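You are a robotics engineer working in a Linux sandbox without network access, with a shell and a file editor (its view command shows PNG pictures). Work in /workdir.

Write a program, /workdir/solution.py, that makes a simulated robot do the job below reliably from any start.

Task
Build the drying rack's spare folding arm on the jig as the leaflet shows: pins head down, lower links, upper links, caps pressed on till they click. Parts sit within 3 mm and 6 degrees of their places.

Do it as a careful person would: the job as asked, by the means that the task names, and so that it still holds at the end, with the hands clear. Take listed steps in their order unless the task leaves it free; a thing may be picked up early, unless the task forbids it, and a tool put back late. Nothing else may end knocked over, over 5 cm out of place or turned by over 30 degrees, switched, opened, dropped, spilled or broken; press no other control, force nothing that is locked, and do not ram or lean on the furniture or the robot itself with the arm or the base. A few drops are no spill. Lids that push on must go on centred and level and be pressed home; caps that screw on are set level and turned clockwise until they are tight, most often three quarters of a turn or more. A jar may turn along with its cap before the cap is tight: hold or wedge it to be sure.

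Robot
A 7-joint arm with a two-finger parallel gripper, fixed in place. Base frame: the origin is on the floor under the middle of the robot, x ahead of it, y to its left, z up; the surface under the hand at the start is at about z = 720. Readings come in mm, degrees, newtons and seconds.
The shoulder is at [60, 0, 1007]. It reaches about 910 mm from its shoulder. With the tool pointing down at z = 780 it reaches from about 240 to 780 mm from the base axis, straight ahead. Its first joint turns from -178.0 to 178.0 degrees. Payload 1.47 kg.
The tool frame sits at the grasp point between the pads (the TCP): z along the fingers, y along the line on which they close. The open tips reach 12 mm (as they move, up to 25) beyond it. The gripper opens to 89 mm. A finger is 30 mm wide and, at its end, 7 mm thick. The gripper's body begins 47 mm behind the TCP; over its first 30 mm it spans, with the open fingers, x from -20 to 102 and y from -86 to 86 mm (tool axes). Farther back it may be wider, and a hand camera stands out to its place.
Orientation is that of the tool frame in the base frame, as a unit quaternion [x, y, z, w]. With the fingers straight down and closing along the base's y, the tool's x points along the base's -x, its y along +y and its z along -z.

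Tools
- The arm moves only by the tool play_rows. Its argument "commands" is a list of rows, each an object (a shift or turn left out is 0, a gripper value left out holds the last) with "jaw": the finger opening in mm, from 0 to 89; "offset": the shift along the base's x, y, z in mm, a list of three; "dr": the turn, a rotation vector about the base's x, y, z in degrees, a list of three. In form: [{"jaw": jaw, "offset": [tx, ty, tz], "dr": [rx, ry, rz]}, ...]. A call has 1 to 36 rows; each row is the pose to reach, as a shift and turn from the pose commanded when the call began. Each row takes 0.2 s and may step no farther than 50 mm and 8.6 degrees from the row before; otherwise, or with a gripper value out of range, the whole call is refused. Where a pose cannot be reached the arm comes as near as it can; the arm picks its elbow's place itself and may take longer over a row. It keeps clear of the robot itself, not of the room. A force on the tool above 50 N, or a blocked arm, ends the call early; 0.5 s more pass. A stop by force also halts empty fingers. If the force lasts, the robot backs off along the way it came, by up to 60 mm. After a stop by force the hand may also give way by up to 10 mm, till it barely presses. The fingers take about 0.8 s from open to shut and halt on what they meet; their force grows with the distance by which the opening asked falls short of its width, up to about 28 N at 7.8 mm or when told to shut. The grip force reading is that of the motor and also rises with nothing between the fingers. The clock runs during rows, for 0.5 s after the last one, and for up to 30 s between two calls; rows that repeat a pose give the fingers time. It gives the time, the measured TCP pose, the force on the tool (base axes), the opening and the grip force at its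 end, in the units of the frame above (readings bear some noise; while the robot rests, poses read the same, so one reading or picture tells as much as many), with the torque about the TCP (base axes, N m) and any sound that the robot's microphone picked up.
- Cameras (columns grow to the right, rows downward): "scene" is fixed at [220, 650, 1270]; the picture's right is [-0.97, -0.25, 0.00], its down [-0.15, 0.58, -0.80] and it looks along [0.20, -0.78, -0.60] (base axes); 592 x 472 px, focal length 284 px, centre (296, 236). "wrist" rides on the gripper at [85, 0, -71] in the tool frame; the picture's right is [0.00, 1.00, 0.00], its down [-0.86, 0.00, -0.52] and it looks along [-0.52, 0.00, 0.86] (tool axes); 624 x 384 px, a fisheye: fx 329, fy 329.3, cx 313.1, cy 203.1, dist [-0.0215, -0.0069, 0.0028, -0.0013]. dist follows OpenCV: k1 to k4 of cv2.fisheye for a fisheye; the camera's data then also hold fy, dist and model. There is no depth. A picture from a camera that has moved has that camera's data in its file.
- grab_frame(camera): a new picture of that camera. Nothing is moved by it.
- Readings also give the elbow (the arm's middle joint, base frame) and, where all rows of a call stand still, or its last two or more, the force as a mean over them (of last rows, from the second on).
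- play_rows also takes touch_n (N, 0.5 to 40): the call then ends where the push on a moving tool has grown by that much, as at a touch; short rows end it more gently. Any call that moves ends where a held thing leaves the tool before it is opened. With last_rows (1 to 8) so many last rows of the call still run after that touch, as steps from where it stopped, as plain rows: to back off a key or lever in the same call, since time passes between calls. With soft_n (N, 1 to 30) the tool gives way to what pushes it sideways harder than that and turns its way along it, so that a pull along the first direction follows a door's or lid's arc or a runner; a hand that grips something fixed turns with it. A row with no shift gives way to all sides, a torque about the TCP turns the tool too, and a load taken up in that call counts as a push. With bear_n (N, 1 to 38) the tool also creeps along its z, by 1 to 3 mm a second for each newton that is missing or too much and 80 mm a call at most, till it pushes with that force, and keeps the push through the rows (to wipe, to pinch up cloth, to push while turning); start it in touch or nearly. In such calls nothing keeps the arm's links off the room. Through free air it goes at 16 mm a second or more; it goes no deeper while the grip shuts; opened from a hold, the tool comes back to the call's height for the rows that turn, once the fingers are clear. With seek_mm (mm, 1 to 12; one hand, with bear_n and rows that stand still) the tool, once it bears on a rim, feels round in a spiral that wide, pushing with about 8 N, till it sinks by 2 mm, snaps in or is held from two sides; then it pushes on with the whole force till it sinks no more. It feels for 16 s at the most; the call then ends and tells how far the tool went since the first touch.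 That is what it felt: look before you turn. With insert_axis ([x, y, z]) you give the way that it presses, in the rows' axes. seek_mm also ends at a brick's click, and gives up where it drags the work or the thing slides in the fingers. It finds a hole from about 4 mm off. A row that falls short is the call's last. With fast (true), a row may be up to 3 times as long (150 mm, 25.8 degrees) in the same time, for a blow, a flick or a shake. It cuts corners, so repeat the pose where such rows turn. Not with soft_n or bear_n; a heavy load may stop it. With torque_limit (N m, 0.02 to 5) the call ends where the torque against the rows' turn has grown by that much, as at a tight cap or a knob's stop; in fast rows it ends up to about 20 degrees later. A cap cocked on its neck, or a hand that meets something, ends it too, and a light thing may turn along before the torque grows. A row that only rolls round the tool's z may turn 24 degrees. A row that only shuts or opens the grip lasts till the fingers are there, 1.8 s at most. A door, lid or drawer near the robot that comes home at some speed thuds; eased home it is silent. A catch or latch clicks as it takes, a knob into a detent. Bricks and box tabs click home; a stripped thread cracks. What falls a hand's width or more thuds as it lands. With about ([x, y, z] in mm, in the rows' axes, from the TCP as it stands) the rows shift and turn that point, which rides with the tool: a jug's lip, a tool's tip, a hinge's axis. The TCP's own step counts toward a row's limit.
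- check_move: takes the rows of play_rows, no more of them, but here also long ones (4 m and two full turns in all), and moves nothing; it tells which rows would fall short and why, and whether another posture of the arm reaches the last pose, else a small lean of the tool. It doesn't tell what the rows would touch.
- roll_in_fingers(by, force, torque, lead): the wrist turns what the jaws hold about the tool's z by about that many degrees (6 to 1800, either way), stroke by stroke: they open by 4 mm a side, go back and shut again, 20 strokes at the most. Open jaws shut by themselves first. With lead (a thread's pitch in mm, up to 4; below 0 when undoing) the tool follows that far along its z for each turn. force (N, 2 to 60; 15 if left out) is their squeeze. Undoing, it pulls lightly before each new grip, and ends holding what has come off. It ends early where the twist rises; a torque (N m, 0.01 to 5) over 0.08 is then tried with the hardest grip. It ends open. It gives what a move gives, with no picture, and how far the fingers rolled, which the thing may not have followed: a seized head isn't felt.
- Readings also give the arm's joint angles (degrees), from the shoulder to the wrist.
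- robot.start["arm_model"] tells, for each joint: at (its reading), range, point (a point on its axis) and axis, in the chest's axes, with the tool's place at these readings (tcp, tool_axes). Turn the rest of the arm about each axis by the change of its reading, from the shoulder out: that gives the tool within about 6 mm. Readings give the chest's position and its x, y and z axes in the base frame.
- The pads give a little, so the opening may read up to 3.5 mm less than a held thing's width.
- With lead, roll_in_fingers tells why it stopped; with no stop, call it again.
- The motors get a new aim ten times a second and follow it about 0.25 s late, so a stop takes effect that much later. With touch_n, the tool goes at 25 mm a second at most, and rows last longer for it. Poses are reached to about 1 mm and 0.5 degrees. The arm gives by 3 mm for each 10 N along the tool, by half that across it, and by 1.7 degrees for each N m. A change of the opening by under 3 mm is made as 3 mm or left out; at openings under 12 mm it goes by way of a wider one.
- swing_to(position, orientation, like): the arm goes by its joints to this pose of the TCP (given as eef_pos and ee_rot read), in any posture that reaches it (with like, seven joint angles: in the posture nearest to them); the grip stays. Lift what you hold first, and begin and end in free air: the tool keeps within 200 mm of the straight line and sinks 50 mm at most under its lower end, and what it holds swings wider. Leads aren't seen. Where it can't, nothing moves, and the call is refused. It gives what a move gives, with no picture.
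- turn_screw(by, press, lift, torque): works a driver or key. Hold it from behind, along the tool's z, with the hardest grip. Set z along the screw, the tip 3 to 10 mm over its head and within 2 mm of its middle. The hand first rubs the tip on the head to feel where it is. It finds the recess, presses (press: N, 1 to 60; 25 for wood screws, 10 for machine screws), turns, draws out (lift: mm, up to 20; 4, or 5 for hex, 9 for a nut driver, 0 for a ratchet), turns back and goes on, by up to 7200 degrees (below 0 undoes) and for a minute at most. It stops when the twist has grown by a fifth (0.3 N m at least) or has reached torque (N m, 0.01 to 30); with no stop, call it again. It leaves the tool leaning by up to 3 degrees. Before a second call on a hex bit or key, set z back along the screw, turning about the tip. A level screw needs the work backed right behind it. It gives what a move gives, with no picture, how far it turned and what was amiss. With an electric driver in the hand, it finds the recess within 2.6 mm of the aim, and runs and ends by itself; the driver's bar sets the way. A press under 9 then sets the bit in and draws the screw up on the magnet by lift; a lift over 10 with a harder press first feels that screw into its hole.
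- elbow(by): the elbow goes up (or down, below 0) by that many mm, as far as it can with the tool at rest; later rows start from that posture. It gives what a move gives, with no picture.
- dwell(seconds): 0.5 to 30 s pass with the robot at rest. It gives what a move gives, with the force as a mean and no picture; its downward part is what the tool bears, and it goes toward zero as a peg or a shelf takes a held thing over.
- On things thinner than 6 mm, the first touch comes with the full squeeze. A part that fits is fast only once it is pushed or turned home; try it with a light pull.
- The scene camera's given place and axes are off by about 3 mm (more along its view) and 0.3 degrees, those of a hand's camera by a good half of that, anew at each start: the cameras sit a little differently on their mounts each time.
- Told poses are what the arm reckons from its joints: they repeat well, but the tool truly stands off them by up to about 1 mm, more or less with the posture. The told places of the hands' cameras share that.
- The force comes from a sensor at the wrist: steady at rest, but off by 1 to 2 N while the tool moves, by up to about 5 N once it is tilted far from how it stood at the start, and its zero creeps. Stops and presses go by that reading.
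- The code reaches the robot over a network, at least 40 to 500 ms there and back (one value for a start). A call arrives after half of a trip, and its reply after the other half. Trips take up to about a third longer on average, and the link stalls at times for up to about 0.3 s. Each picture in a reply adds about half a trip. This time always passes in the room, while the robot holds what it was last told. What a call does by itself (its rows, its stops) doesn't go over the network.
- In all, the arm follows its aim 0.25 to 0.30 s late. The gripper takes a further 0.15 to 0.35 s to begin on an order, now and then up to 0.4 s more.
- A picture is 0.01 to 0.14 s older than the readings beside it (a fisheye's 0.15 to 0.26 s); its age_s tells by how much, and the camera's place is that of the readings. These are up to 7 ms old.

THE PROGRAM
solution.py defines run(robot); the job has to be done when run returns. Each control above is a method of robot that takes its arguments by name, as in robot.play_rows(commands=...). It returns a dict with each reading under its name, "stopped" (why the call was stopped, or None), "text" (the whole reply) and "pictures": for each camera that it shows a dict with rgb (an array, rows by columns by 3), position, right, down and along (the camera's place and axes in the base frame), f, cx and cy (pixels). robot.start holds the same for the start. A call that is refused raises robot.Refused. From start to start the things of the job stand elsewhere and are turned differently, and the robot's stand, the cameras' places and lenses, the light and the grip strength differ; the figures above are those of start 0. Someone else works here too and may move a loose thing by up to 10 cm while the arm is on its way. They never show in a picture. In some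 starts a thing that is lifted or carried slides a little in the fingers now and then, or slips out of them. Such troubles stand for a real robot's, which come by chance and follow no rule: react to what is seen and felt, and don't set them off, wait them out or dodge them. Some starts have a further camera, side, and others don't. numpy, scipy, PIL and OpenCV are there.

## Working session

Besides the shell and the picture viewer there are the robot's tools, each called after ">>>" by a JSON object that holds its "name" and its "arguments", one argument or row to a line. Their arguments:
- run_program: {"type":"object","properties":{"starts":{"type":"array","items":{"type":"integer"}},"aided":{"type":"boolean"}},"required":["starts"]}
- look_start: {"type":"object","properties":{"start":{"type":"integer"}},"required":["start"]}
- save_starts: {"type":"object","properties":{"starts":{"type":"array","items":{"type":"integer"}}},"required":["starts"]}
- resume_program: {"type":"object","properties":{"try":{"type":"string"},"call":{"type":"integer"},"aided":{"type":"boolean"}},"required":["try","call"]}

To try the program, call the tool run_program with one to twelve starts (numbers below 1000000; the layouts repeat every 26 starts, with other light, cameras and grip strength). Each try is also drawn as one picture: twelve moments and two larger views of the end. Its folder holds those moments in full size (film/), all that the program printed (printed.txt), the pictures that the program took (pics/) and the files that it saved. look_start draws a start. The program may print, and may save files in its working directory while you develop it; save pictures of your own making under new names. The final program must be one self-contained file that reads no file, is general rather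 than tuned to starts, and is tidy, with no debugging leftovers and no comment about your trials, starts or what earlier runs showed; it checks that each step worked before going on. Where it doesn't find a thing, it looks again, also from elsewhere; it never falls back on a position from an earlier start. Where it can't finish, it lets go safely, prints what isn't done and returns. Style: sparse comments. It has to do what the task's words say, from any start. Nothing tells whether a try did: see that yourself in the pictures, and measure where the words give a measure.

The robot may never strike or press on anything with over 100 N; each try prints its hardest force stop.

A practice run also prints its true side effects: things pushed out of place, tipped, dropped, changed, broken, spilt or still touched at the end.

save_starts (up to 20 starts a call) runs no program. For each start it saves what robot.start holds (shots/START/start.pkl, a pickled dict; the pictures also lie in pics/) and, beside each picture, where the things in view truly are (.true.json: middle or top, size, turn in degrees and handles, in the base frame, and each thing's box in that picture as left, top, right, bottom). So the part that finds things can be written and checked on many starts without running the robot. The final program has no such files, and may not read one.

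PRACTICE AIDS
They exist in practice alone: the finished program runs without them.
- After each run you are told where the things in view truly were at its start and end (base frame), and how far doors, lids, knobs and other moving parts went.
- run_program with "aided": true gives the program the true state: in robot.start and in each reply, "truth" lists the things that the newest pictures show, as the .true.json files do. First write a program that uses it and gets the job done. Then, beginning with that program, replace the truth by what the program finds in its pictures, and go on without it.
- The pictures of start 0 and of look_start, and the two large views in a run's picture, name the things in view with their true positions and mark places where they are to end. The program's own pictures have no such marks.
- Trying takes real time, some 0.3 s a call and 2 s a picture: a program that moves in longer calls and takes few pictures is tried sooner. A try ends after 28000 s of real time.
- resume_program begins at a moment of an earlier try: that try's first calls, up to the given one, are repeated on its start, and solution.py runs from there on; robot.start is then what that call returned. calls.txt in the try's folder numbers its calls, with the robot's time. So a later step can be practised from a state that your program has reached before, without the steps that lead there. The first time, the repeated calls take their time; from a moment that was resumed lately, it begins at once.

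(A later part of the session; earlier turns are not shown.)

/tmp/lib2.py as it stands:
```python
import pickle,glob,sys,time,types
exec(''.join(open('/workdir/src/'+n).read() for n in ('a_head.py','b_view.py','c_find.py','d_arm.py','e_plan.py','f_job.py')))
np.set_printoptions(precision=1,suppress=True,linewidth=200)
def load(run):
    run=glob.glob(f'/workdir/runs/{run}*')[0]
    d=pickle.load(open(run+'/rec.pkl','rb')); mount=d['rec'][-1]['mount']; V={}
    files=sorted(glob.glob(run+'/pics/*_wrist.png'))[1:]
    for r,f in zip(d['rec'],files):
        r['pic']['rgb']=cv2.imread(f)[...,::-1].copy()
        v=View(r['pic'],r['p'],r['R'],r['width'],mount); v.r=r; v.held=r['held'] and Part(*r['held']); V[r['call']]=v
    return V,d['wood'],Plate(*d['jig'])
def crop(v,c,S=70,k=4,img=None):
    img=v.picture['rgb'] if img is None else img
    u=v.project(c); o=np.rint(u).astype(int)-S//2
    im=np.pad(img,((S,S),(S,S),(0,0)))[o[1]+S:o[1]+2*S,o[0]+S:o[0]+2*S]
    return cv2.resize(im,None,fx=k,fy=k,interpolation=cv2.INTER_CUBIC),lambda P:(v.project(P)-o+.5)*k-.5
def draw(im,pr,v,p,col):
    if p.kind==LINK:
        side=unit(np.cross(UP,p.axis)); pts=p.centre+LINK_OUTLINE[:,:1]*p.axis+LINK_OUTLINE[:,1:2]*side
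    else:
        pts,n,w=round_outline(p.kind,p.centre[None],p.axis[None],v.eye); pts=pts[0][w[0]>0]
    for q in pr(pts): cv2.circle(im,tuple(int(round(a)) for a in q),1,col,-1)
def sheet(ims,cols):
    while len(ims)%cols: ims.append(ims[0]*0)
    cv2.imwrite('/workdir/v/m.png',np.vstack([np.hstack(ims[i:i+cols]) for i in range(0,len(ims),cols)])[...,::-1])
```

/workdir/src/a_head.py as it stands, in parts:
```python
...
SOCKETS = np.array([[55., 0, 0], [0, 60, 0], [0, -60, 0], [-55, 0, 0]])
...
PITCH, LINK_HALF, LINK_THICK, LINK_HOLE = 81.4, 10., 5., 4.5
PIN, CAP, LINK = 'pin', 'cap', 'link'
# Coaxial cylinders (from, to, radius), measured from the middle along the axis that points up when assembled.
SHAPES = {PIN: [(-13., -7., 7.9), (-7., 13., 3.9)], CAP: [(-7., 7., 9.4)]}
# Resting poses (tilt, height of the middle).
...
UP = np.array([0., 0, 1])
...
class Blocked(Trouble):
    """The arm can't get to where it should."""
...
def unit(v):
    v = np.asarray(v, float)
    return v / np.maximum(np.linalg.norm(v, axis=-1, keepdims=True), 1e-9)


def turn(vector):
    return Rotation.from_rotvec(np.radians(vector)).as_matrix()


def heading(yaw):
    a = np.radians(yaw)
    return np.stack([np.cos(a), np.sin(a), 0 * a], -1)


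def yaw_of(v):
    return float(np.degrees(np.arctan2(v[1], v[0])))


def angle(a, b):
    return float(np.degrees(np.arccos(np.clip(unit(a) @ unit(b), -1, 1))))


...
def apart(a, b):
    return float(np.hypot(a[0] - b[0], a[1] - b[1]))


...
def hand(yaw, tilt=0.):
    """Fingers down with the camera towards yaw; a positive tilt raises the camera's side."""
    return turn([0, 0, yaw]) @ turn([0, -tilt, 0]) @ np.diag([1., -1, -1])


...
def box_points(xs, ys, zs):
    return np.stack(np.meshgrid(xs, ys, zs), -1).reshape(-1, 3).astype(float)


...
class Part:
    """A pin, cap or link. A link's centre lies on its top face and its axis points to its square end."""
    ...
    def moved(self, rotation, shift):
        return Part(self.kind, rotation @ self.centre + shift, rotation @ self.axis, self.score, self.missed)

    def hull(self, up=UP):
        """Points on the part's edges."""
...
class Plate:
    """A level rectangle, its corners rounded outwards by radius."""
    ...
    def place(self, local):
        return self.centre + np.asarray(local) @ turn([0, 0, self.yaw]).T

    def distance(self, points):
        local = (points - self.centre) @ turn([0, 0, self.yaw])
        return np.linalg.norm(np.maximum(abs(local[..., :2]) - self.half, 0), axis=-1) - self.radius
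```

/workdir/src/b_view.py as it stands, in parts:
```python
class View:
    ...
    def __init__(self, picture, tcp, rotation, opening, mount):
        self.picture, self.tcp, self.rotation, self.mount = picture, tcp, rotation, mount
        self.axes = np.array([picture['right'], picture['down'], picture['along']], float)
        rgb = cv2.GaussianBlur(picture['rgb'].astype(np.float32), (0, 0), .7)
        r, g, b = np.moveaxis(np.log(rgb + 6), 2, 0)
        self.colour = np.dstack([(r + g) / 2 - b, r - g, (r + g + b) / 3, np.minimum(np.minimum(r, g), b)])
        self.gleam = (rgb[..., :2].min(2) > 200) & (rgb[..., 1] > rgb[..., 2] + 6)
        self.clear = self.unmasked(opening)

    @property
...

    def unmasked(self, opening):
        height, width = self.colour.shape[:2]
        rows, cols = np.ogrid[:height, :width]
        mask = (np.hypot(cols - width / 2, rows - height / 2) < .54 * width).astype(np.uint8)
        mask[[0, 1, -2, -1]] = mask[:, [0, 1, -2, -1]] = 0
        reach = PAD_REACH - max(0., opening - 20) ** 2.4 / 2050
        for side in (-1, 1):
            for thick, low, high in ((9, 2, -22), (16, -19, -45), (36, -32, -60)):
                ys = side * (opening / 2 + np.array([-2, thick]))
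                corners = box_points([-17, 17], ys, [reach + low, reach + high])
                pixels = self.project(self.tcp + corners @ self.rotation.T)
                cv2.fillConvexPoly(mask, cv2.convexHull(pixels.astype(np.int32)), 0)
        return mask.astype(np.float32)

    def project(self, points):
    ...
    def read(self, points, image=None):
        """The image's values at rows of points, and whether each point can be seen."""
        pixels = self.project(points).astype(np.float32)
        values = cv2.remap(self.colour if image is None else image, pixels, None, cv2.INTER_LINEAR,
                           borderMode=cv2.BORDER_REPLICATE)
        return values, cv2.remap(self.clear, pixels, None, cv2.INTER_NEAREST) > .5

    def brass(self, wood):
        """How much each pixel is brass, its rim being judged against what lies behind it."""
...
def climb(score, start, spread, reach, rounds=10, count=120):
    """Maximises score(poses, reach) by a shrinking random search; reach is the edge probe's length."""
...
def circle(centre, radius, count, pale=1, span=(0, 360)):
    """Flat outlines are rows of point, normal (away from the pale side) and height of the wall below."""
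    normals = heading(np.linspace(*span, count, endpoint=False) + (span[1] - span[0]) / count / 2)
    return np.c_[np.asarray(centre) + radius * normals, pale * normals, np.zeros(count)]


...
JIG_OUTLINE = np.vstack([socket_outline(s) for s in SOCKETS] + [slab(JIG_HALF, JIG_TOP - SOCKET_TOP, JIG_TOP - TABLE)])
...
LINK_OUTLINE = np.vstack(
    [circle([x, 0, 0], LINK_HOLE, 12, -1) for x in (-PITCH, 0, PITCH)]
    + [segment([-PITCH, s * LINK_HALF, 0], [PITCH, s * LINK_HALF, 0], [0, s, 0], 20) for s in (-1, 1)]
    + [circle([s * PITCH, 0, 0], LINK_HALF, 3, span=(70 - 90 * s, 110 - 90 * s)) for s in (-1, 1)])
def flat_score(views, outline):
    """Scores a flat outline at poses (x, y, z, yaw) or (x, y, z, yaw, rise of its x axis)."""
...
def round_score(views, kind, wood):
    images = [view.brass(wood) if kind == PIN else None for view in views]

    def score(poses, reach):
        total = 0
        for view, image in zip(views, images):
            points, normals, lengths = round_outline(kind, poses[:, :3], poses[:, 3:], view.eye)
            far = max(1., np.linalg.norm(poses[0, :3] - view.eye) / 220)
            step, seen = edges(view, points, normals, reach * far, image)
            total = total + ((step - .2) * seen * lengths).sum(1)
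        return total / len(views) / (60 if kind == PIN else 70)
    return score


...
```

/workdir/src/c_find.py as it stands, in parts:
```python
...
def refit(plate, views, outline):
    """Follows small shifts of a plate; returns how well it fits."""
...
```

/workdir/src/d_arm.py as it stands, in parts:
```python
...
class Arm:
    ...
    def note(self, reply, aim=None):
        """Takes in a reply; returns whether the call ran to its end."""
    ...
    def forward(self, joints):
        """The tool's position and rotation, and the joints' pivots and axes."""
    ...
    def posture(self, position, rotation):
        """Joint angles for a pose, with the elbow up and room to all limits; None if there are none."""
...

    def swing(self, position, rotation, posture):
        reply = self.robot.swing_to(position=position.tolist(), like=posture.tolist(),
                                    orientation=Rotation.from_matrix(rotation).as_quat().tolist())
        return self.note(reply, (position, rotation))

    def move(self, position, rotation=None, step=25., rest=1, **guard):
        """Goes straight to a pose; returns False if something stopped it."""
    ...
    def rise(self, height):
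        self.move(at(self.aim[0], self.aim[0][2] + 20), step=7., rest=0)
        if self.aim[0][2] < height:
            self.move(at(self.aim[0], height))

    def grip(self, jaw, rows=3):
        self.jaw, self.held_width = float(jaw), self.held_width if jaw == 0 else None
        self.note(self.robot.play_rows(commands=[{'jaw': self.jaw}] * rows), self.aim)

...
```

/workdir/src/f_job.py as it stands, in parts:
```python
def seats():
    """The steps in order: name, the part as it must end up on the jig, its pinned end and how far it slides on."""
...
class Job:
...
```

View /workdir/v/m.png

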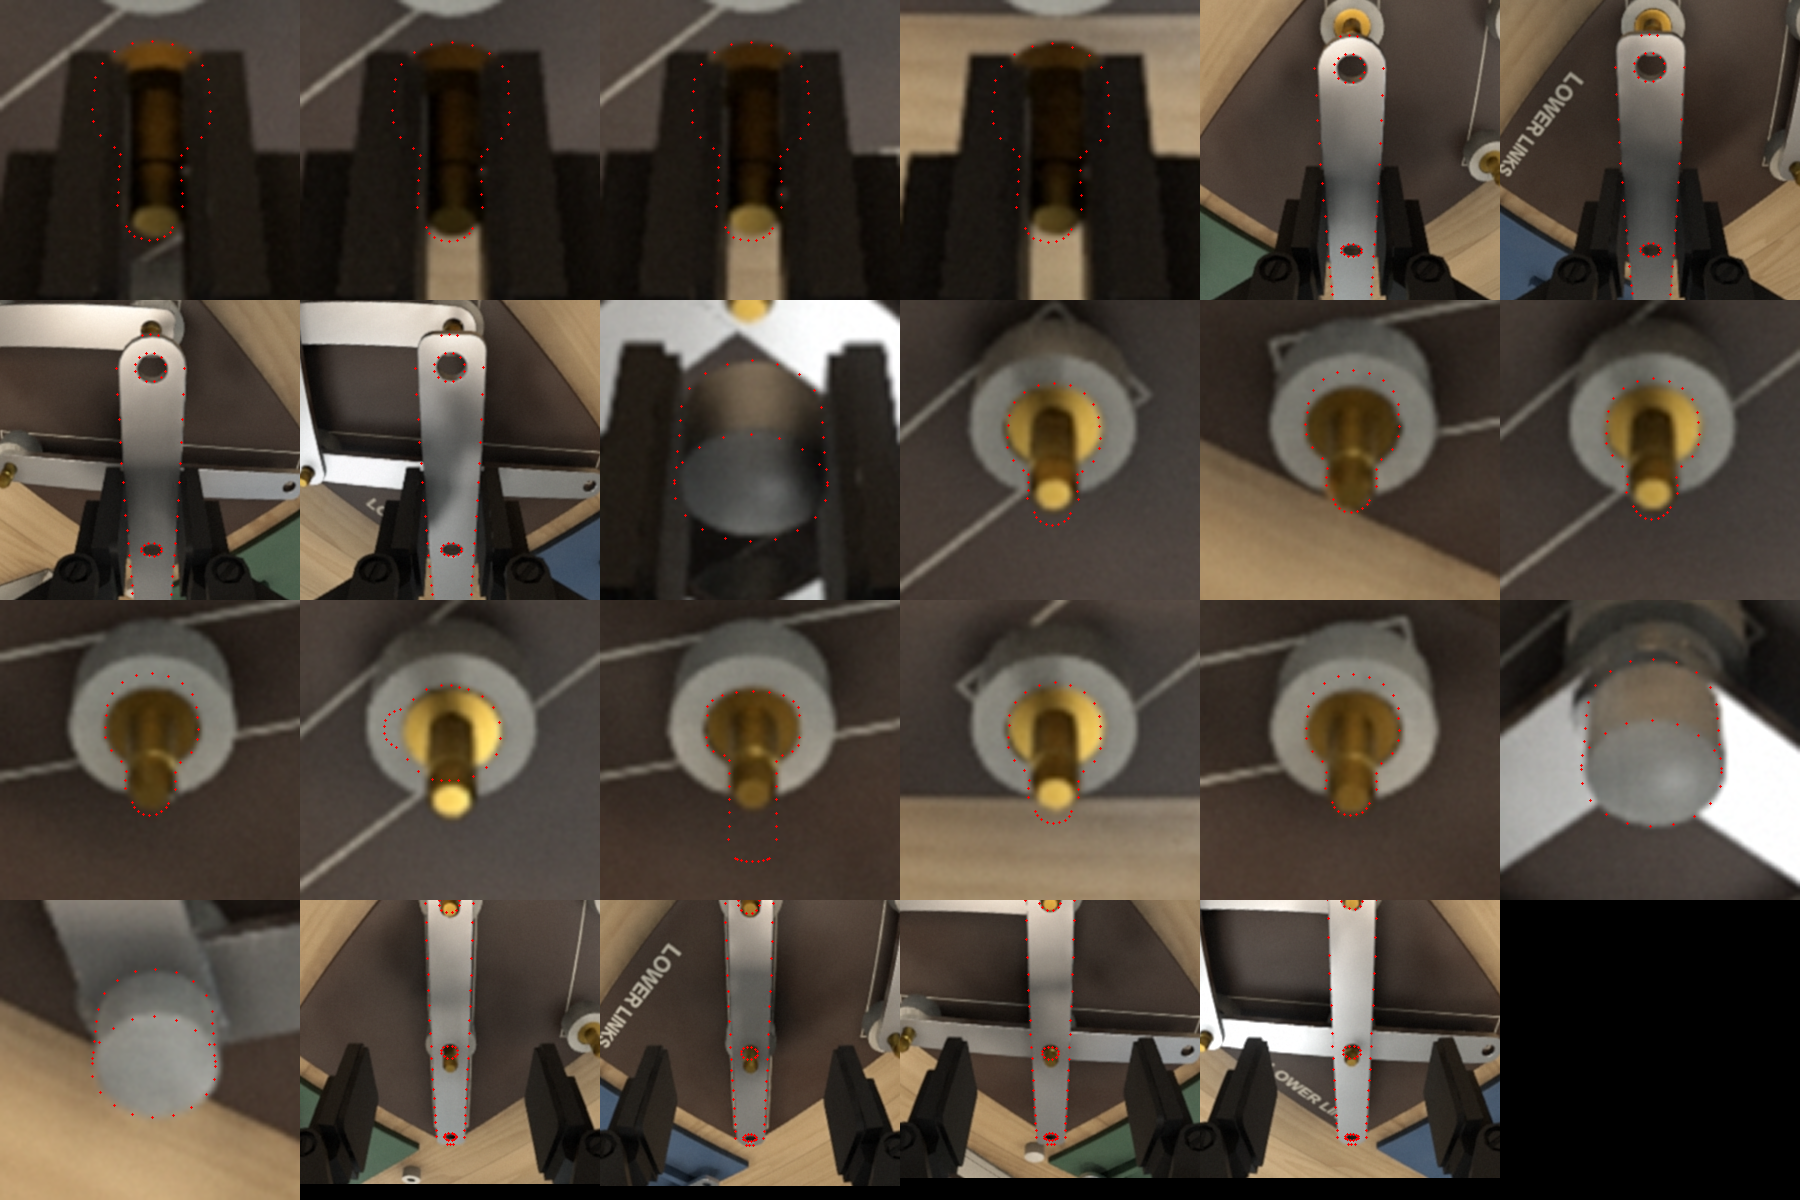

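```bash
cd /workdir && tail -12 runs/012_start2/calls.txt | cut -c1-400; cat runs/012_start2/printed.txt | tail -20; head -12 runs/012_start2/calls.txt | cut -c1-250
```

```text
294 612.9 s play_rows
295 616.1 s play_rows
296 619.9 s play_rows
297 622.0 s play_rows
298 623.6 s play_rows
299 625.4 s play_rows
300 628.5 s swing_to
301 632.2 s play_rows
302 636.1 s play_rows
303 638.7 s play_rows
304 640.3 s play_rows
305 642.0 s play_rows
    if all(arm.swing(*leg) for leg in legs):
       ~~~^^^^^^^^^^^^^^^^^^^^^^^^^^^^^^^^^
  File "solution.py", line 950, in <genexpr>
    if all(arm.swing(*leg) for leg in legs):
           ~~~~~~~~~^^^^^^
  File "solution.py", line 1226, in g
    r = f(*a, **k); after(r, *a, **k); return r
  File "solution.py", line 738, in swing
    reply = self.robot.swing_to(position=position.tolist(), like=posture.tolist(),
                                orientation=Rotation.from_matrix(rotation).as_quat().tolist())
  File "solution.py", line 1259, in call
    r = getattr(robot, name)(**k); STATE['calls'] += 1
           ~~~~~~~~~~~~^^
Refused: it found no way there; nothing moved

calls 305 robot s 642.0 real s 578 asides 3
1 2.4 s play_rows
2 6.0 s swing_to
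3 8.2 s play_rows
4 8.7 s grab_frame
5 10.7 s swing_to
6 12.0 s play_rows
7 12.5 s grab_frame
8 14.9 s swing_to
9 16.2 s play_rows
10 16.6 s grab_frame
11 19.4 s swing_to
12 21.5 s play_rows
```

```bash
cd /workdir && head -40 runs/012_start2/log.txt | cut -c1-200; python3 - <<'E'
import pickle
d=pickle.load(open('/workdir/runs/012_start2/rec.pkl','rb'))
for r in d['rec']:
    if r['held']: print(r['call'],[t for t in r['truth'] if t['centre'][2]>785])
E
```

```text
5   posture [-14.9  -4.2   0.  137.9  17.5  16.3 -25. ] [-21.4  -4.3   6.7 138.1  18.8  16.2 -25.7]
14   posture [ 45.5   1.4  -0.  117.9  -6.6  52.3  35.1] [ 38.3   1.2   7.2 118.3  -6.9  51.9  35.6]
24   posture [-45.6  -0.7   0.  112.    6.   60.3 -34.2] [-39.3  -0.7  -6.3 112.1   5.7  60.2 -33.9]
37 survey 1 jig [538.1 -80.5 752. ] -0.04 mount [ 1.  -1.1 -1.9  0.1 -0.1 -0.1] [array([ 552.1, -382.6]), array([560.6, 221.4])]
37     link [580.5 221.3 746. ] t90 y91 s0.72 (err [-0.5 -0.7  0.5] T0)
37     link [635.6 221.9 746. ] t90 y91 s0.69 (err [-0.4 -0.1  0.5] T0)
37     link [ 626.9 -382.5  746. ] t90 y90 s0.66 (err [-0.1  0.5  0.5] T0)
37     link [ 571.9 -381.8  746. ] t90 y90 s0.65 (err [-0.1  0.2  0.5] T0)
37     pin [537.  127.8 742. ] t0 y0 s0.47 (err [ 0.  -0.2  0. ] T0)
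37     pin [ 684.3 -380.9  726.7] t103 y-2 s0.46 (err [0.3 0.1 0.7] T103)
37     pin [541.8 218.2 742. ] t0 y0 s0.37 (err [-0.2 -0.8  0. ] T0)
37     pin [ 464.7 -389.9  742. ] t0 y0 s0.34 (err [-0.3 -0.9  0. ] T0)
37     cap [ 489.6 -423.2  736. ] t0 y0 s0.63 (err [0.6 0.8 0. ] T0)
37     cap [658.   86.3 731.6] t0 y0 s0.38 (err [0.  0.3 4.6] T0)
37     cap [ 409.9 -370.4  727. ] t0 y0 s0.38 (err [-2.1 -3.4  0. ] T0)
37     cap [435.9 152.2 727. ] t180 y-180 s0.37 (err [-1.1  1.2  0. ] T180)
43 inspect pin [536.7 127.3 742. ] t0 y0 s0.47 (err [-0.3 -0.7  0. ] T0) cost 0/0 yaw 0 z 764.0 open 26 ready
46   lower 764.00 short 0.20 F [-0.2  0.   0.2]
49   take True 7.50 [ 0.2  0.  22. ]
55   lower 778.00 short 3.10 F [-0.3  0.   0.3]
55   install pin True
63   verify pin True
69 inspect pin [541.8 218.2 742. ] t0 y0 s0.37 (err [-0.2 -0.8  0. ] T0) cost 0/0 yaw 20 z 764.0 open 26 ready
72   lower 764.00 short -0.20 F [-0.3  0.   0.1]
75   take True 7.50 [-0. -0. 22.]
81   lower 778.00 short 8.20 F [-0.2  0.1 -0.1]
82   press 8.00 {'seek_mm': 5.0} [537.  -20.2 781. ] [-1.2, -0.1, -5.6] None stopped in row 3: it sank and bears again, or
82   install pin True
90   verify pin True
96 inspect pin [ 464.4 -389.6  742. ] t0 y0 s0.34 (err [-0.6 -0.6  0. ] T0) cost 0/0 yaw 0 z 764.0 open 26 ready
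99   lower 764.00 short 0.20 F [-0.2 -0.1 -0.1]
102   take True 8.10 [ 0.   0.  22.3]
108   lower 778.30 short 8.20 F [-0.1  0.   0.2]
109   press 8.00 {'seek_mm': 5.0} [ 537.9 -140.2  780.8] [-0.1, 0.2, -0.5] None None
109   install pin True
117   verify pin True
123 inspect pin [ 684.5 -382.   726.7] t103 y-2 s0.46 (err [ 0.5 -1.   0.7] T103) cost 25/25 yaw -2 z 748.2 open 28 
126   lower 748.24 short -0.34 F [-0.1 -0.2 -0.1]
129   take True 15.60 [ 9.7  0.  22.2]
129   aside pin tilt 0.00 [356.  -80.3 749.7]
52 [{'name': 'pivot pin', 'centre': [593.0, -81.0, 803.0], 'size': [16.0, 16.0, 26.0], 'yaw': -108.0, 'tilt': 0, 'foot_top_z': [790.0, 816.0]}, {'name': 'folding arm leaflet', 'centre': [833.0, 209.0, 853.0], 'size': [420.0, 193.0, 265.0], 'yaw': -99.0, 'tilt': 0, 'foot_top_z': [720.0, 985.0]}]
78 [{'name': 'pivot pin', 'centre': [539.0, -21.0, 803.0], 'size': [16.0, 16.0, 26.0], 'yaw': -102.0, 'tilt': 0, 'foot_top_z': [790.0, 816.0]}, {'name': 'folding arm leaflet', 'centre': [833.0, 209.0, 853.0], 'size': [420.0, 193.0, 265.0], 'yaw': -99.0, 'tilt': 0, 'foot_top_z': [720.0, 985.0]}]
105 [{'name': 'pivot pin', 'centre': [538.0, -140.0, 803.0], 'size': [16.0, 16.0, 26.0], 'yaw': 100.0, 'tilt': 0, 'foot_top_z': [790.0, 816.0]}]
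168 [{'name': 'pivot pin', 'centre': [484.0, -80.0, 802.0], 'size': [16.0, 16.0, 26.0], 'yaw': 135.0, 'tilt': 0, 'foot_top_z': [789.0, 815.0]}, {'name': 'folding arm leaflet', 'centre': [833.0, 209.0, 853.0], 'size': [420.0, 193.0, 265.0], 'yaw': -99.0, 'tilt': 0, 'foot_top_z': [720.0, 985.0]}]
192 [{'name': 'flat link', 'centre': [538.0, -20.0, 804.0], 'size': [182.0, 20.0, 5.0], 'yaw': -47.0, 'tilt': 0, 'foot_top_z': [801.0, 806.0]}, {'name': 'folding arm leaflet', 'centre': [833.0, 209.0, 853.0], 'size': [420.0, 193.0, 265.0], 'yaw': -99.0, 'tilt': 0, 'foot_top_z': [720.0, 985.0]}]
212 [{'name': 'flat link', 'centre': [538.0, -141.0, 803.0], 'size': [182.0, 20.0, 5.0], 'yaw': -47.0, 'tilt': 0, 'foot_top_z': [801.0, 806.0]}]
232 [{'name': 'flat link', 'centre': [538.0, -20.0, 803.0], 'size': [182.0, 20.0, 5.0], 'yaw': -133.0, 'tilt': 0, 'foot_top_z': [800.0, 805.0]}, {'name': 'folding arm leaflet', 'centre': [833.0, 209.0, 853.0], 'size': [420.0, 193.0, 265.0], 'yaw': -99.0, 'tilt': 0, 'foot_top_z': [720.0, 985.0]}]
252 [{'name': 'flat link', 'centre': [538.0, -140.0, 803.0], 'size': [182.0, 20.0, 5.0], 'yaw': -133.0, 'tilt': 0, 'foot_top_z': [801.0, 806.0]}, {'name': 'folding arm leaflet', 'centre': [833.0, 209.0, 853.0], 'size': [420.0, 193.0, 265.0], 'yaw': -99.0, 'tilt': 0, 'foot_top_z': [720.0, 985.0]}]
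275 [{'name': 'pin cap', 'centre': [592.0, -81.0, 804.0], 'size': [19.0, 19.0, 14.0], 'yaw': 106.0, 'tilt': 0, 'foot_top_z': [797.0, 811.0]}, {'name': 'folding arm leaflet', 'centre': [833.0, 209.0, 853.0], 'size': [420.0, 193.0, 265.0], 'yaw': -99.0, 'tilt': 0, 'foot_top_z': [720.0, 985.0]}]
```

```bash
cd /workdir && python3 - <<'E'
import re
def sub(f,a,b,n=1):
    s=open('src/'+f).read(); assert s.count(a)>=1,(f,a); open('src/'+f,'w').write(s.replace(a,b) if n==0 else s.replace(a,b,n))
sub('a_head.py',"PIN, CAP, LINK = 'pin', 'cap', 'link'","PIN, SUNK_PIN, CAP, LINK = 'pin', 'pin in its socket', 'cap', 'link'")
sub('a_head.py',"SHAPES = {PIN: [(-13., -7., 7.9), (-7., 13., 3.9)], CAP: [(-7., 7., 9.4)]}",
 "SHAPES = {PIN: [(-13., -7., 7.9), (-7., 13., 3.9)], SUNK_PIN: [(-7.2, -7., 7.9), (-7., 13., 3.9)],\n          CAP: [(-7., 7., 9.4)]}")
sub('b_view.py',"view.brass(wood) if kind == PIN else None","None if kind == CAP else view.brass(wood)")
sub('b_view.py',"(60 if kind == PIN else 70)","(70 if kind == CAP else 60)")
sub('b_view.py',"""                corners = box_points([-17, 17], ys, [reach + low, reach + high])
                pixels = self.project(self.tcp + corners @ self.rotation.T)
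                cv2.fillConvexPoly(mask, cv2.convexHull(pixels.astype(np.int32)), 0)
        return mask.astype(np.float32)
""","""                self.hide(self.tcp + box_points([-17, 17], ys, [reach + low, reach + high]) @ self.rotation.T)

    def hide(self, corners):
        cv2.fillConvexPoly(self.clear, cv2.convexHull(self.project(corners).astype(np.int32)), 0)
""")
sub('b_view.py',"""        self.clear = self.unmasked(opening)
""","""        self.clear = np.zeros(rgb.shape[:2], np.uint8)
        self.mask_hand(opening)
""")
sub('b_view.py',"""    def unmasked(self, opening):
        height, width = self.colour.shape[:2]
        rows, cols = np.ogrid[:height, :width]
        mask = (np.hypot(cols - width / 2, rows - height / 2) < .54 * width).astype(np.uint8)
        mask[[0, 1, -2, -1]] = mask[:, [0, 1, -2, -1]] = 0
""","""    def mask_hand(self, opening):
        height, width = self.clear.shape
        rows, cols = np.ogrid[2:height - 2, 2:width - 2]
        self.clear[2:-2, 2:-2] = np.hypot(cols - width / 2, rows - height / 2) < .54 * width
""")
sub('b_view.py',"cv2.INTER_NEAREST) > .5","cv2.INTER_NEAREST) > 0")
sub('d_arm.py',"""    def swing(self, position, rotation, posture):
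        reply = self.robot.swing_to(position=position.tolist(), like=posture.tolist(),
                                    orientation=Rotation.from_matrix(rotation).as_quat().tolist())
        return self.note(reply, (position, rotation))
""","""    def swing(self, position, rotation, posture, splits=3):
        try:
            reply = self.robot.swing_to(position=position.tolist(), like=posture.tolist(),
                                        orientation=Rotation.from_matrix(rotation).as_quat().tolist())
        except self.robot.Refused as refusal:
            if not splits:
                raise Blocked('the arm finds no way') from refusal
            half = (self.joints + posture) / 2
            return (self.swing(*self.forward(half)[:2], half, splits - 1)
                    and self.swing(position, rotation, posture, splits - 1))
        return self.note(reply, (position, rotation))
""")
E
cat > /tmp/t9.py <<'E'
exec(open('/tmp/lib2.py').read())
V,wood,jig=load('012'); ims=[]
S=jig.place(SOCKETS)
def fit(views,kind,t):
    return climb(round_score(views,kind,wood),[*t,*UP],[2,2,3,.1,.1,0],(2.,.7))
for (a,b),s,kind in zip([(60,63),(87,90),(114,117),(177,180),(284,287)],[0,1,2,3,0],[SUNK_PIN]*4+[CAP]):
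    t=S[s]+UP*(7 if kind!=CAP else 18)
    for dz in (0,-6):
        pose,val=fit([V[a],V[b]],kind,t+dz*UP); p=Part(kind,pose[:3],unit(pose[3:]),val); print(kind,dz,p.centre-t,'%.0f %.2f'%(p.tilt,p.score))
    for x in (a,b): im,pr=crop(V[x],t,100,3); draw(im,pr,V[x],p,(255,0,0)); ims.append(im)
# free pins on the board, judged as sunk ones
for a,b,t in ((40,43,[537,127.6,742]),(66,69,[541.8,218.5,742]),(93,96,[464.5,-389.6,742])):
    t=np.array(t); pose,val=fit([V[a],V[b]],SUNK_PIN,t-6*UP); print('free',pose[:3]-t,'%.0f %.2f'%(angle(pose[3:],UP),val))
built=[s[1].moved(turn([0,0,jig.yaw]),jig.centre) for s in seats()]
k=0
for c,v in V.items():
    if v.held:
        for p in built[:k]+[v.held.moved(v.rotation,v.tcp)]: v.hide(p.hull())
        k+=1
        j=Plate(jig.centre.copy(),jig.yaw); s=refit(j,[v],JIG_OUTLINE); sc=flat_score([v],JIG_OUTLINE)
        off=[sc(np.array([[*(jig.centre+d),jig.yaw]]),1.5)[0] for d in ([0,0,0],[6,0,0],[0,6,0],[20,20,0],[-50,30,0])]
        print(c,v.held.kind,'%.2f'%s,(j.centre-jig.centre)[:2],'%.1f'%(j.yaw-jig.yaw),np.array(off)*100)
sheet(ims,5)
E
OMP_NUM_THREADS=1 python3 /tmp/t9.py
```

```text
pin in its socket 0 [-0.1 -0.  -0.2] 1 0.52
pin in its socket -6 [-0.1 -0.  -0.2] 1 0.52
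pin in its socket 0 [ 0.1 -0.  -0.2] 1 0.51
pin in its socket -6 [ 0.1 -0.  -0.2] 1 0.51
pin in its socket 0 [-0.4  0.1  0.4] 1 0.54
pin in its socket -6 [-0.4  0.1  0.4] 1 0.54
pin in its socket 0 [ 0.3  0.  -0. ] 2 0.49
pin in its socket -6 [0.3 0.  0. ] 1 0.49
cap 0 [-0.3  0.2 -2. ] 3 0.40
cap -6 [-0.3  0.2 -2. ] 3 0.40
free [ 1.8 -0.3  0.4] 4 0.39
free [ 1.   0.3 -1.4] 7 0.36
free [ 1.2 -0.  -1. ] 1 0.39
52 pin 0.54 [-0.3 -0.2] 0.2 [61.7 31.  37.  16.1 25.8]
78 pin 0.57 [-0.2  0.6] 0.1 [64.1 30.8 32.6 16.9 19.3]
105 pin 0.55 [-0.  -0.6] 0.1 [63.  30.9 36.5 16.3 20. ]
168 pin 0.50 [-0.5 -0.2] -0.0 [55.1 27.1 31.2 14.2 17.6]
192 link 0.51 [-0.8 -0.9] -0.1 [58.2 26.6 36.7 15.9 16.2]
212 link 0.40 [0.7 1.1] -0.4 [38.2 31.8 31.  14.6 13.2]
232 link 0.38 [-0.9 -0.9] -0.7 [33.6 19.1 27.1 14.  17.7]
252 link 0.24 [0. 0.] 0.0 [23.9 17.7 24.8 16.4 16.2]
275 cap 0.39 [-0.7 -4.7] -0.2 [29.3 34.7 41.4 20.1 18.1]
```

```bash
cd /workdir && cat > /tmp/t10.py <<'E'
exec(open('/tmp/lib2.py').read())
V,wood,jig=load('012'); ims=[]
built=[s[1].moved(turn([0,0,jig.yaw]),jig.centre) for s in seats()]
k=0
for c,v in V.items():
    if v.held:
        for p in built[:k]+[v.held.moved(v.rotation,v.tcp)]: v.hide(p.hull())
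        k+=1
        if c<200: continue
        im=v.picture['rgb'].copy(); im[v.clear==0]//=2
        P=jig.place(JIG_OUTLINE[:,:3])
        for q,s in zip(v.project(P),v.read(P[None])[1][0]): cv2.circle(im,tuple(int(a) for a in q),1,(255,0,0) if s else (0,0,255),-1)
        ims.append(im)
sheet(ims,2)
E
OMP_NUM_THREADS=1 python3 /tmp/t10.py
```

```text
(no output)
```

View /workdir/v/m.png

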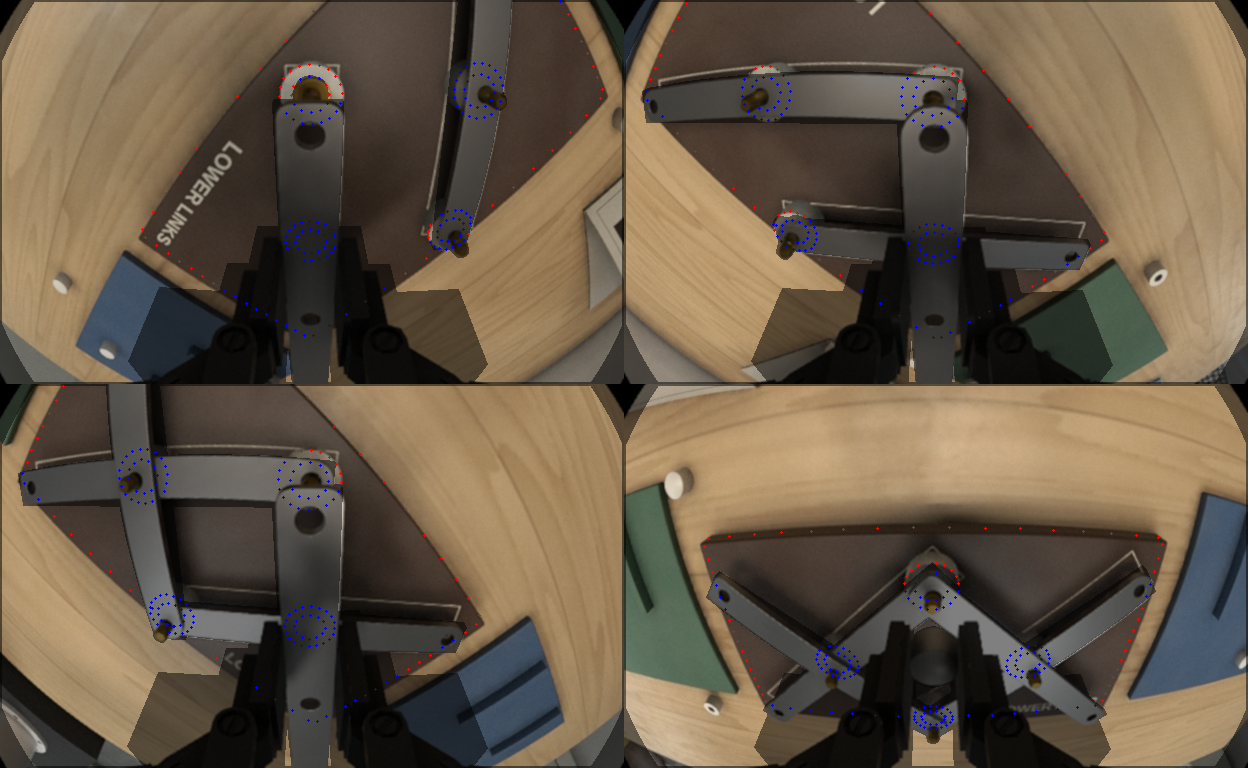

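```bash
cd /workdir && python3 - <<'E'
import json
for t in json.load(open('shots/0/pics/000_scene.true.json')) if False else []: pass
import glob
f=glob.glob('shots/0/**/*scene*.true.json',recursive=True)[0]
d=json.load(open(f)); d=d if isinstance(d,list) else d.get('things',d)
for t in d: print({k:v for k,v in t.items() if k!='box'})
E
```

```text
{'name': 'pivot pin', 'centre': [477.0, 273.0, 742.0], 'size': [16.0, 16.0, 26.0], 'yaw': 90.0, 'tilt': 0, 'foot_top_z': [729.0, 755.0]}
{'name': 'pivot pin', 'centre': [529.0, 203.0, 742.0], 'size': [16.0, 16.0, 26.0], 'yaw': 11.0, 'tilt': 0, 'foot_top_z': [729.0, 755.0]}
{'name': 'pivot pin', 'centre': [371.0, -247.0, 733.0], 'size': [16.0, 16.0, 26.0], 'yaw': 127.0, 'tilt': 0, 'foot_top_z': [720.0, 746.0]}
{'name': 'pivot pin', 'centre': [529.0, -210.0, 742.0], 'size': [16.0, 16.0, 26.0], 'yaw': 78.0, 'tilt': 0, 'foot_top_z': [729.0, 755.0]}
{'name': 'flat link', 'centre': [591.0, 312.0, 743.0], 'size': [182.0, 20.0, 5.0], 'yaw': -95.0, 'tilt': 0, 'foot_top_z': [741.0, 746.0]}
{'name': 'flat link', 'centre': [578.0, -275.0, 743.0], 'size': [182.0, 20.0, 5.0], 'yaw': -90.0, 'tilt': 0, 'foot_top_z': [741.0, 746.0]}
{'name': 'flat link', 'centre': [646.0, 307.0, 743.0], 'size': [182.0, 20.0, 5.0], 'yaw': -95.0, 'tilt': 0, 'foot_top_z': [741.0, 746.0]}
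{'name': 'flat link', 'centre': [633.0, -275.0, 743.0], 'size': [182.0, 20.0, 5.0], 'yaw': -90.0, 'tilt': 0, 'foot_top_z': [741.0, 746.0]}
{'name': 'pin cap', 'centre': [447.0, 330.0, 727.0], 'size': [19.0, 19.0, 14.0], 'yaw': -22.0, 'tilt': 0, 'foot_top_z': [720.0, 734.0]}
{'name': 'pin cap', 'centre': [555.0, 360.0, 736.0], 'size': [19.0, 19.0, 14.0], 'yaw': 127.0, 'tilt': 0, 'foot_top_z': [729.0, 743.0]}
{'name': 'pin cap', 'centre': [527.0, -351.0, 736.0], 'size': [19.0, 19.0, 14.0], 'yaw': -136.0, 'tilt': 0, 'foot_top_z': [729.0, 743.0]}
{'name': 'pin cap', 'centre': [463.0, -266.0, 736.0], 'size': [19.0, 19.0, 14.0], 'yaw': 15.0, 'tilt': 0, 'foot_top_z': [729.0, 743.0]}
{'name': 'blue parts board', 'centre': [558.0, -275.0, 730.0], 'size': [230.0, 200.0, 21.0], 'yaw': -90.0, 'tilt': 0, 'foot_top_z': [720.0, 741.0]}
{'name': 'link jig', 'centre': [538.0, 20.0, 736.0], 'size': [300.0, 160.0, 32.0], 'yaw': -90.0, 'tilt': 0, 'foot_top_z': [720.0, 752.0]}
```

```bash
cd /workdir && (cd src; cat a_head.py b_view.py c_find.py d_arm.py e_plan.py f_job.py) > solution.py && cat >> solution.py <<'E'

def run(robot):
    job = Job(robot); arm = job.arm
    arm.grip(0)
    for y in (20, -330):
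        job.swing(np.array([425., y, 825]), hand(0))
        arm.move(np.array([425., y, 748.]), step=6.)
        r = robot.play_rows(commands=[{'jaw': 0, 'offset': [1.5 * k, 0, 0]} for k in range(1, 25)], touch_n=25.)
        print(r['eef_pos'], r['ft_force'], r['stopped'])
        arm.note(r)
        arm.move(arm.position - [15, 0, 0]); arm.rise(850)
    robot.grab_frame(camera='scene')
E
```

```text
(no output)
```

>>> {"name": "run_program", "arguments": {
  "starts": [0],
  "aided": true
}}

```text
start 0: the program ran to its end; ended at 36 s after 14 calls; force stops 0; side effects: none; picture: runs/013_start0/film.png
truly, at the start (base frame, mm): pivot pin middle [477.0, 273.0, 742.0], turned 90.0 degrees; pivot pin middle [529.0, 203.0, 742.0], turned 11.0 degrees; pivot pin middle [371.0, -247.0, 733.0], turned 127.0 degrees; pivot pin middle [529.0, -210.0, 742.0], turned 78.0 degrees; flat link middle [591.0, 312.0, 743.0], turned -95.0 degrees; flat link middle [578.0, -275.0, 743.0], turned -90.0 degrees; flat link middle [646.0, 307.0, 743.0], turned -95.0 degrees; flat link middle [633.0, -275.0, 743.0], turned -90.0 degrees; pin cap middle [447.0, 330.0, 727.0], turned -22.0 degrees; pin cap middle [555.0, 360.0, 736.0], turned 127.0 degrees; pin cap middle [527.0, -351.0, 736.0], turned -136.0 degrees; pin cap middle [463.0, -266.0, 736.0], turned 15.0 degrees; blue parts board middle [558.0, -275.0, 730.0], turned -90.0 degrees; link jig middle [538.0, 20.0, 736.0], turned -90.0 degrees
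truly, at the end (base frame, mm): pivot pin middle [477.0, 273.0, 742.0], turned 90.0 degrees; pivot pin middle [529.0, 203.0, 742.0], turned 11.0 degrees; pivot pin middle [371.0, -247.0, 733.0], turned 127.0 degrees; pivot pin middle [541.0, -209.0, 742.0], turned 80.0 degrees; flat link middle [591.0, 312.0, 743.0], turned -95.0 degrees; flat link middle [593.0, -271.0, 743.0], turned -88.0 degrees; flat link middle [646.0, 307.0, 743.0], turned -95.0 degrees; flat link middle [648.0, -269.0, 743.0], turned -88.0 degrees; pin cap middle [447.0, 330.0, 727.0], turned -22.0 degrees; pin cap middle [555.0, 360.0, 736.0], turned 127.0 degrees; pin cap middle [545.0, -349.0, 736.0], turned -134.0 degrees; pin cap middle [478.0, -268.0, 736.0], turned 17.0 degrees; blue parts board middle [574.0, -272.0, 730.0], turned -87.0 degrees; link jig middle [549.0, 20.0, 736.0], turned -90.0 degrees
[453.6, 19.8, 745.2] [-11.8, 0.6, 1.6] None
[460.9, -330.1, 747.9] [-0.8, -0.5, -0.1] None
```

```bash
cd /workdir && cat > /tmp/t11.py <<'E'
exec(open('/tmp/lib2.py').read())
V,wood,jig=load('012'); ims=[]
S=[s[1] for s in seats()]
def outline(built):
    rows=JIG_OUTLINE
    for link in (seat for seat in built if seat.kind==LINK):
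        frame=turn([0,0,yaw_of(link.axis)]).T
        covered=(Plate(link.centre,yaw_of(link.axis),(PITCH,0),LINK_HALF+2).distance(rows[:,:3])<0)
        sides=LINK_OUTLINE[36:]
        rows=np.vstack([rows[~covered],np.c_[link.centre+sides[:,:3]@frame,sides[:,3:6]@frame,sides[:,6]]])
    return rows
k=0; rng=np.random.default_rng(1)
for c,v in V.items():
    if v.held:
        v.hide(v.held.moved(v.rotation,v.tcp).hull())
        O=outline(S[:k]); k+=1
        j=Plate(jig.centre.copy(),jig.yaw); s=refit(j,[v],O); sc=flat_score([v],O)
        res=[];t0=time.time()
        for n in range(8):
            d=heading(rng.uniform(0,360))*(8,15,25,40,60,80,100,100)[n]; m=Plate(jig.centre+d,jig.yaw+rng.uniform(-10,10)*(n>2)); 
            s1=refit(m,[v],O); e1=apart(m.centre,jig.centre)
            pose,val=climb(sc,[*m.centre,m.yaw],[50,50,0,8],(14,1.2),16,1200)
            res.append('%.2f/%.0f>%.2f/%.0f'%(s1,e1,val,apart(pose,jig.centre)))
        print(c,v.held.kind,'%.2f'%s,(j.centre-jig.centre)[:2],'%.1f'%(j.yaw-jig.yaw),*res,'%.1fs'%((time.time()-t0)/8))
E
OMP_NUM_THREADS=1 python3 /tmp/t11.py
```

```text
52 pin 0.54 [-0.3 -0.2] 0.2 0.43/2>0.60/1 0.28/3>0.60/1 0.22/25>0.60/1 0.21/40>0.60/1 0.15/60>0.60/1 0.20/80>0.59/1 0.15/100>0.60/1 0.14/100>0.60/1 0.7s
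78 pin 0.58 [-0.3  0.4] 0.0 0.56/0>0.63/1 0.36/2>0.63/1 0.22/25>0.63/1 0.15/40>0.63/1 0.14/60>0.64/1 0.17/80>0.63/1 0.18/100>0.17/66 0.13/100>0.64/1 0.7s
105 pin 0.58 [ 0.1 -0.4] 0.0 0.56/1>0.63/0 0.36/2>0.63/0 0.21/25>0.63/0 0.15/40>0.62/1 0.20/60>0.63/0 0.17/80>0.63/0 0.15/100>0.19/234 0.19/100>0.63/0 0.6s
168 pin 0.55 [-0.4 -0.5] -0.0 0.53/0>0.59/1 0.24/15>0.58/1 0.18/25>0.58/1 0.14/40>0.59/1 0.17/60>0.60/1 0.38/81>0.61/1 0.13/100>0.32/120 0.15/100>0.61/1 0.7s
192 link 0.58 [-0.3 -0.8] -0.2 0.50/2>0.61/1 0.27/16>0.61/1 0.19/25>0.62/1 0.15/40>0.62/1 0.19/60>0.62/1 0.16/80>0.63/1 0.16/100>0.63/1 0.11/100>0.63/1 0.8s
212 link 0.57 [0.4 0.4] -0.0 0.55/0>0.56/2 0.25/11>0.56/2 0.34/26>0.56/2 0.24/40>0.56/2 0.34/60>0.61/1 0.16/80>0.61/1 0.15/100>0.60/1 0.19/100>0.60/1 0.7s
232 link 0.56 [ 0.4 -0.7] 0.2 0.53/1>0.59/2 0.43/12>0.59/2 0.22/25>0.60/2 0.34/40>0.59/2 0.19/60>0.61/1 0.21/80>0.59/2 0.16/100>0.59/2 0.21/100>0.60/2 0.6s
252 link 0.61 [0.4 0.5] -0.4 0.59/1>0.63/1 0.27/12>0.63/1 0.33/19>0.63/1 0.31/39>0.63/1 0.15/60>0.62/1 0.17/80>0.66/1 0.12/100>0.63/1 0.16/100>0.66/1 0.8s
275 cap 0.49 [ 0.2 -1.3] 0.2 0.42/2>0.56/1 0.32/8>0.55/1 0.24/25>0.56/1 0.21/40>0.55/1 0.21/60>0.56/1 0.17/80>0.56/1 0.16/100>0.56/1 0.18/100>0.56/1 0.9s
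```

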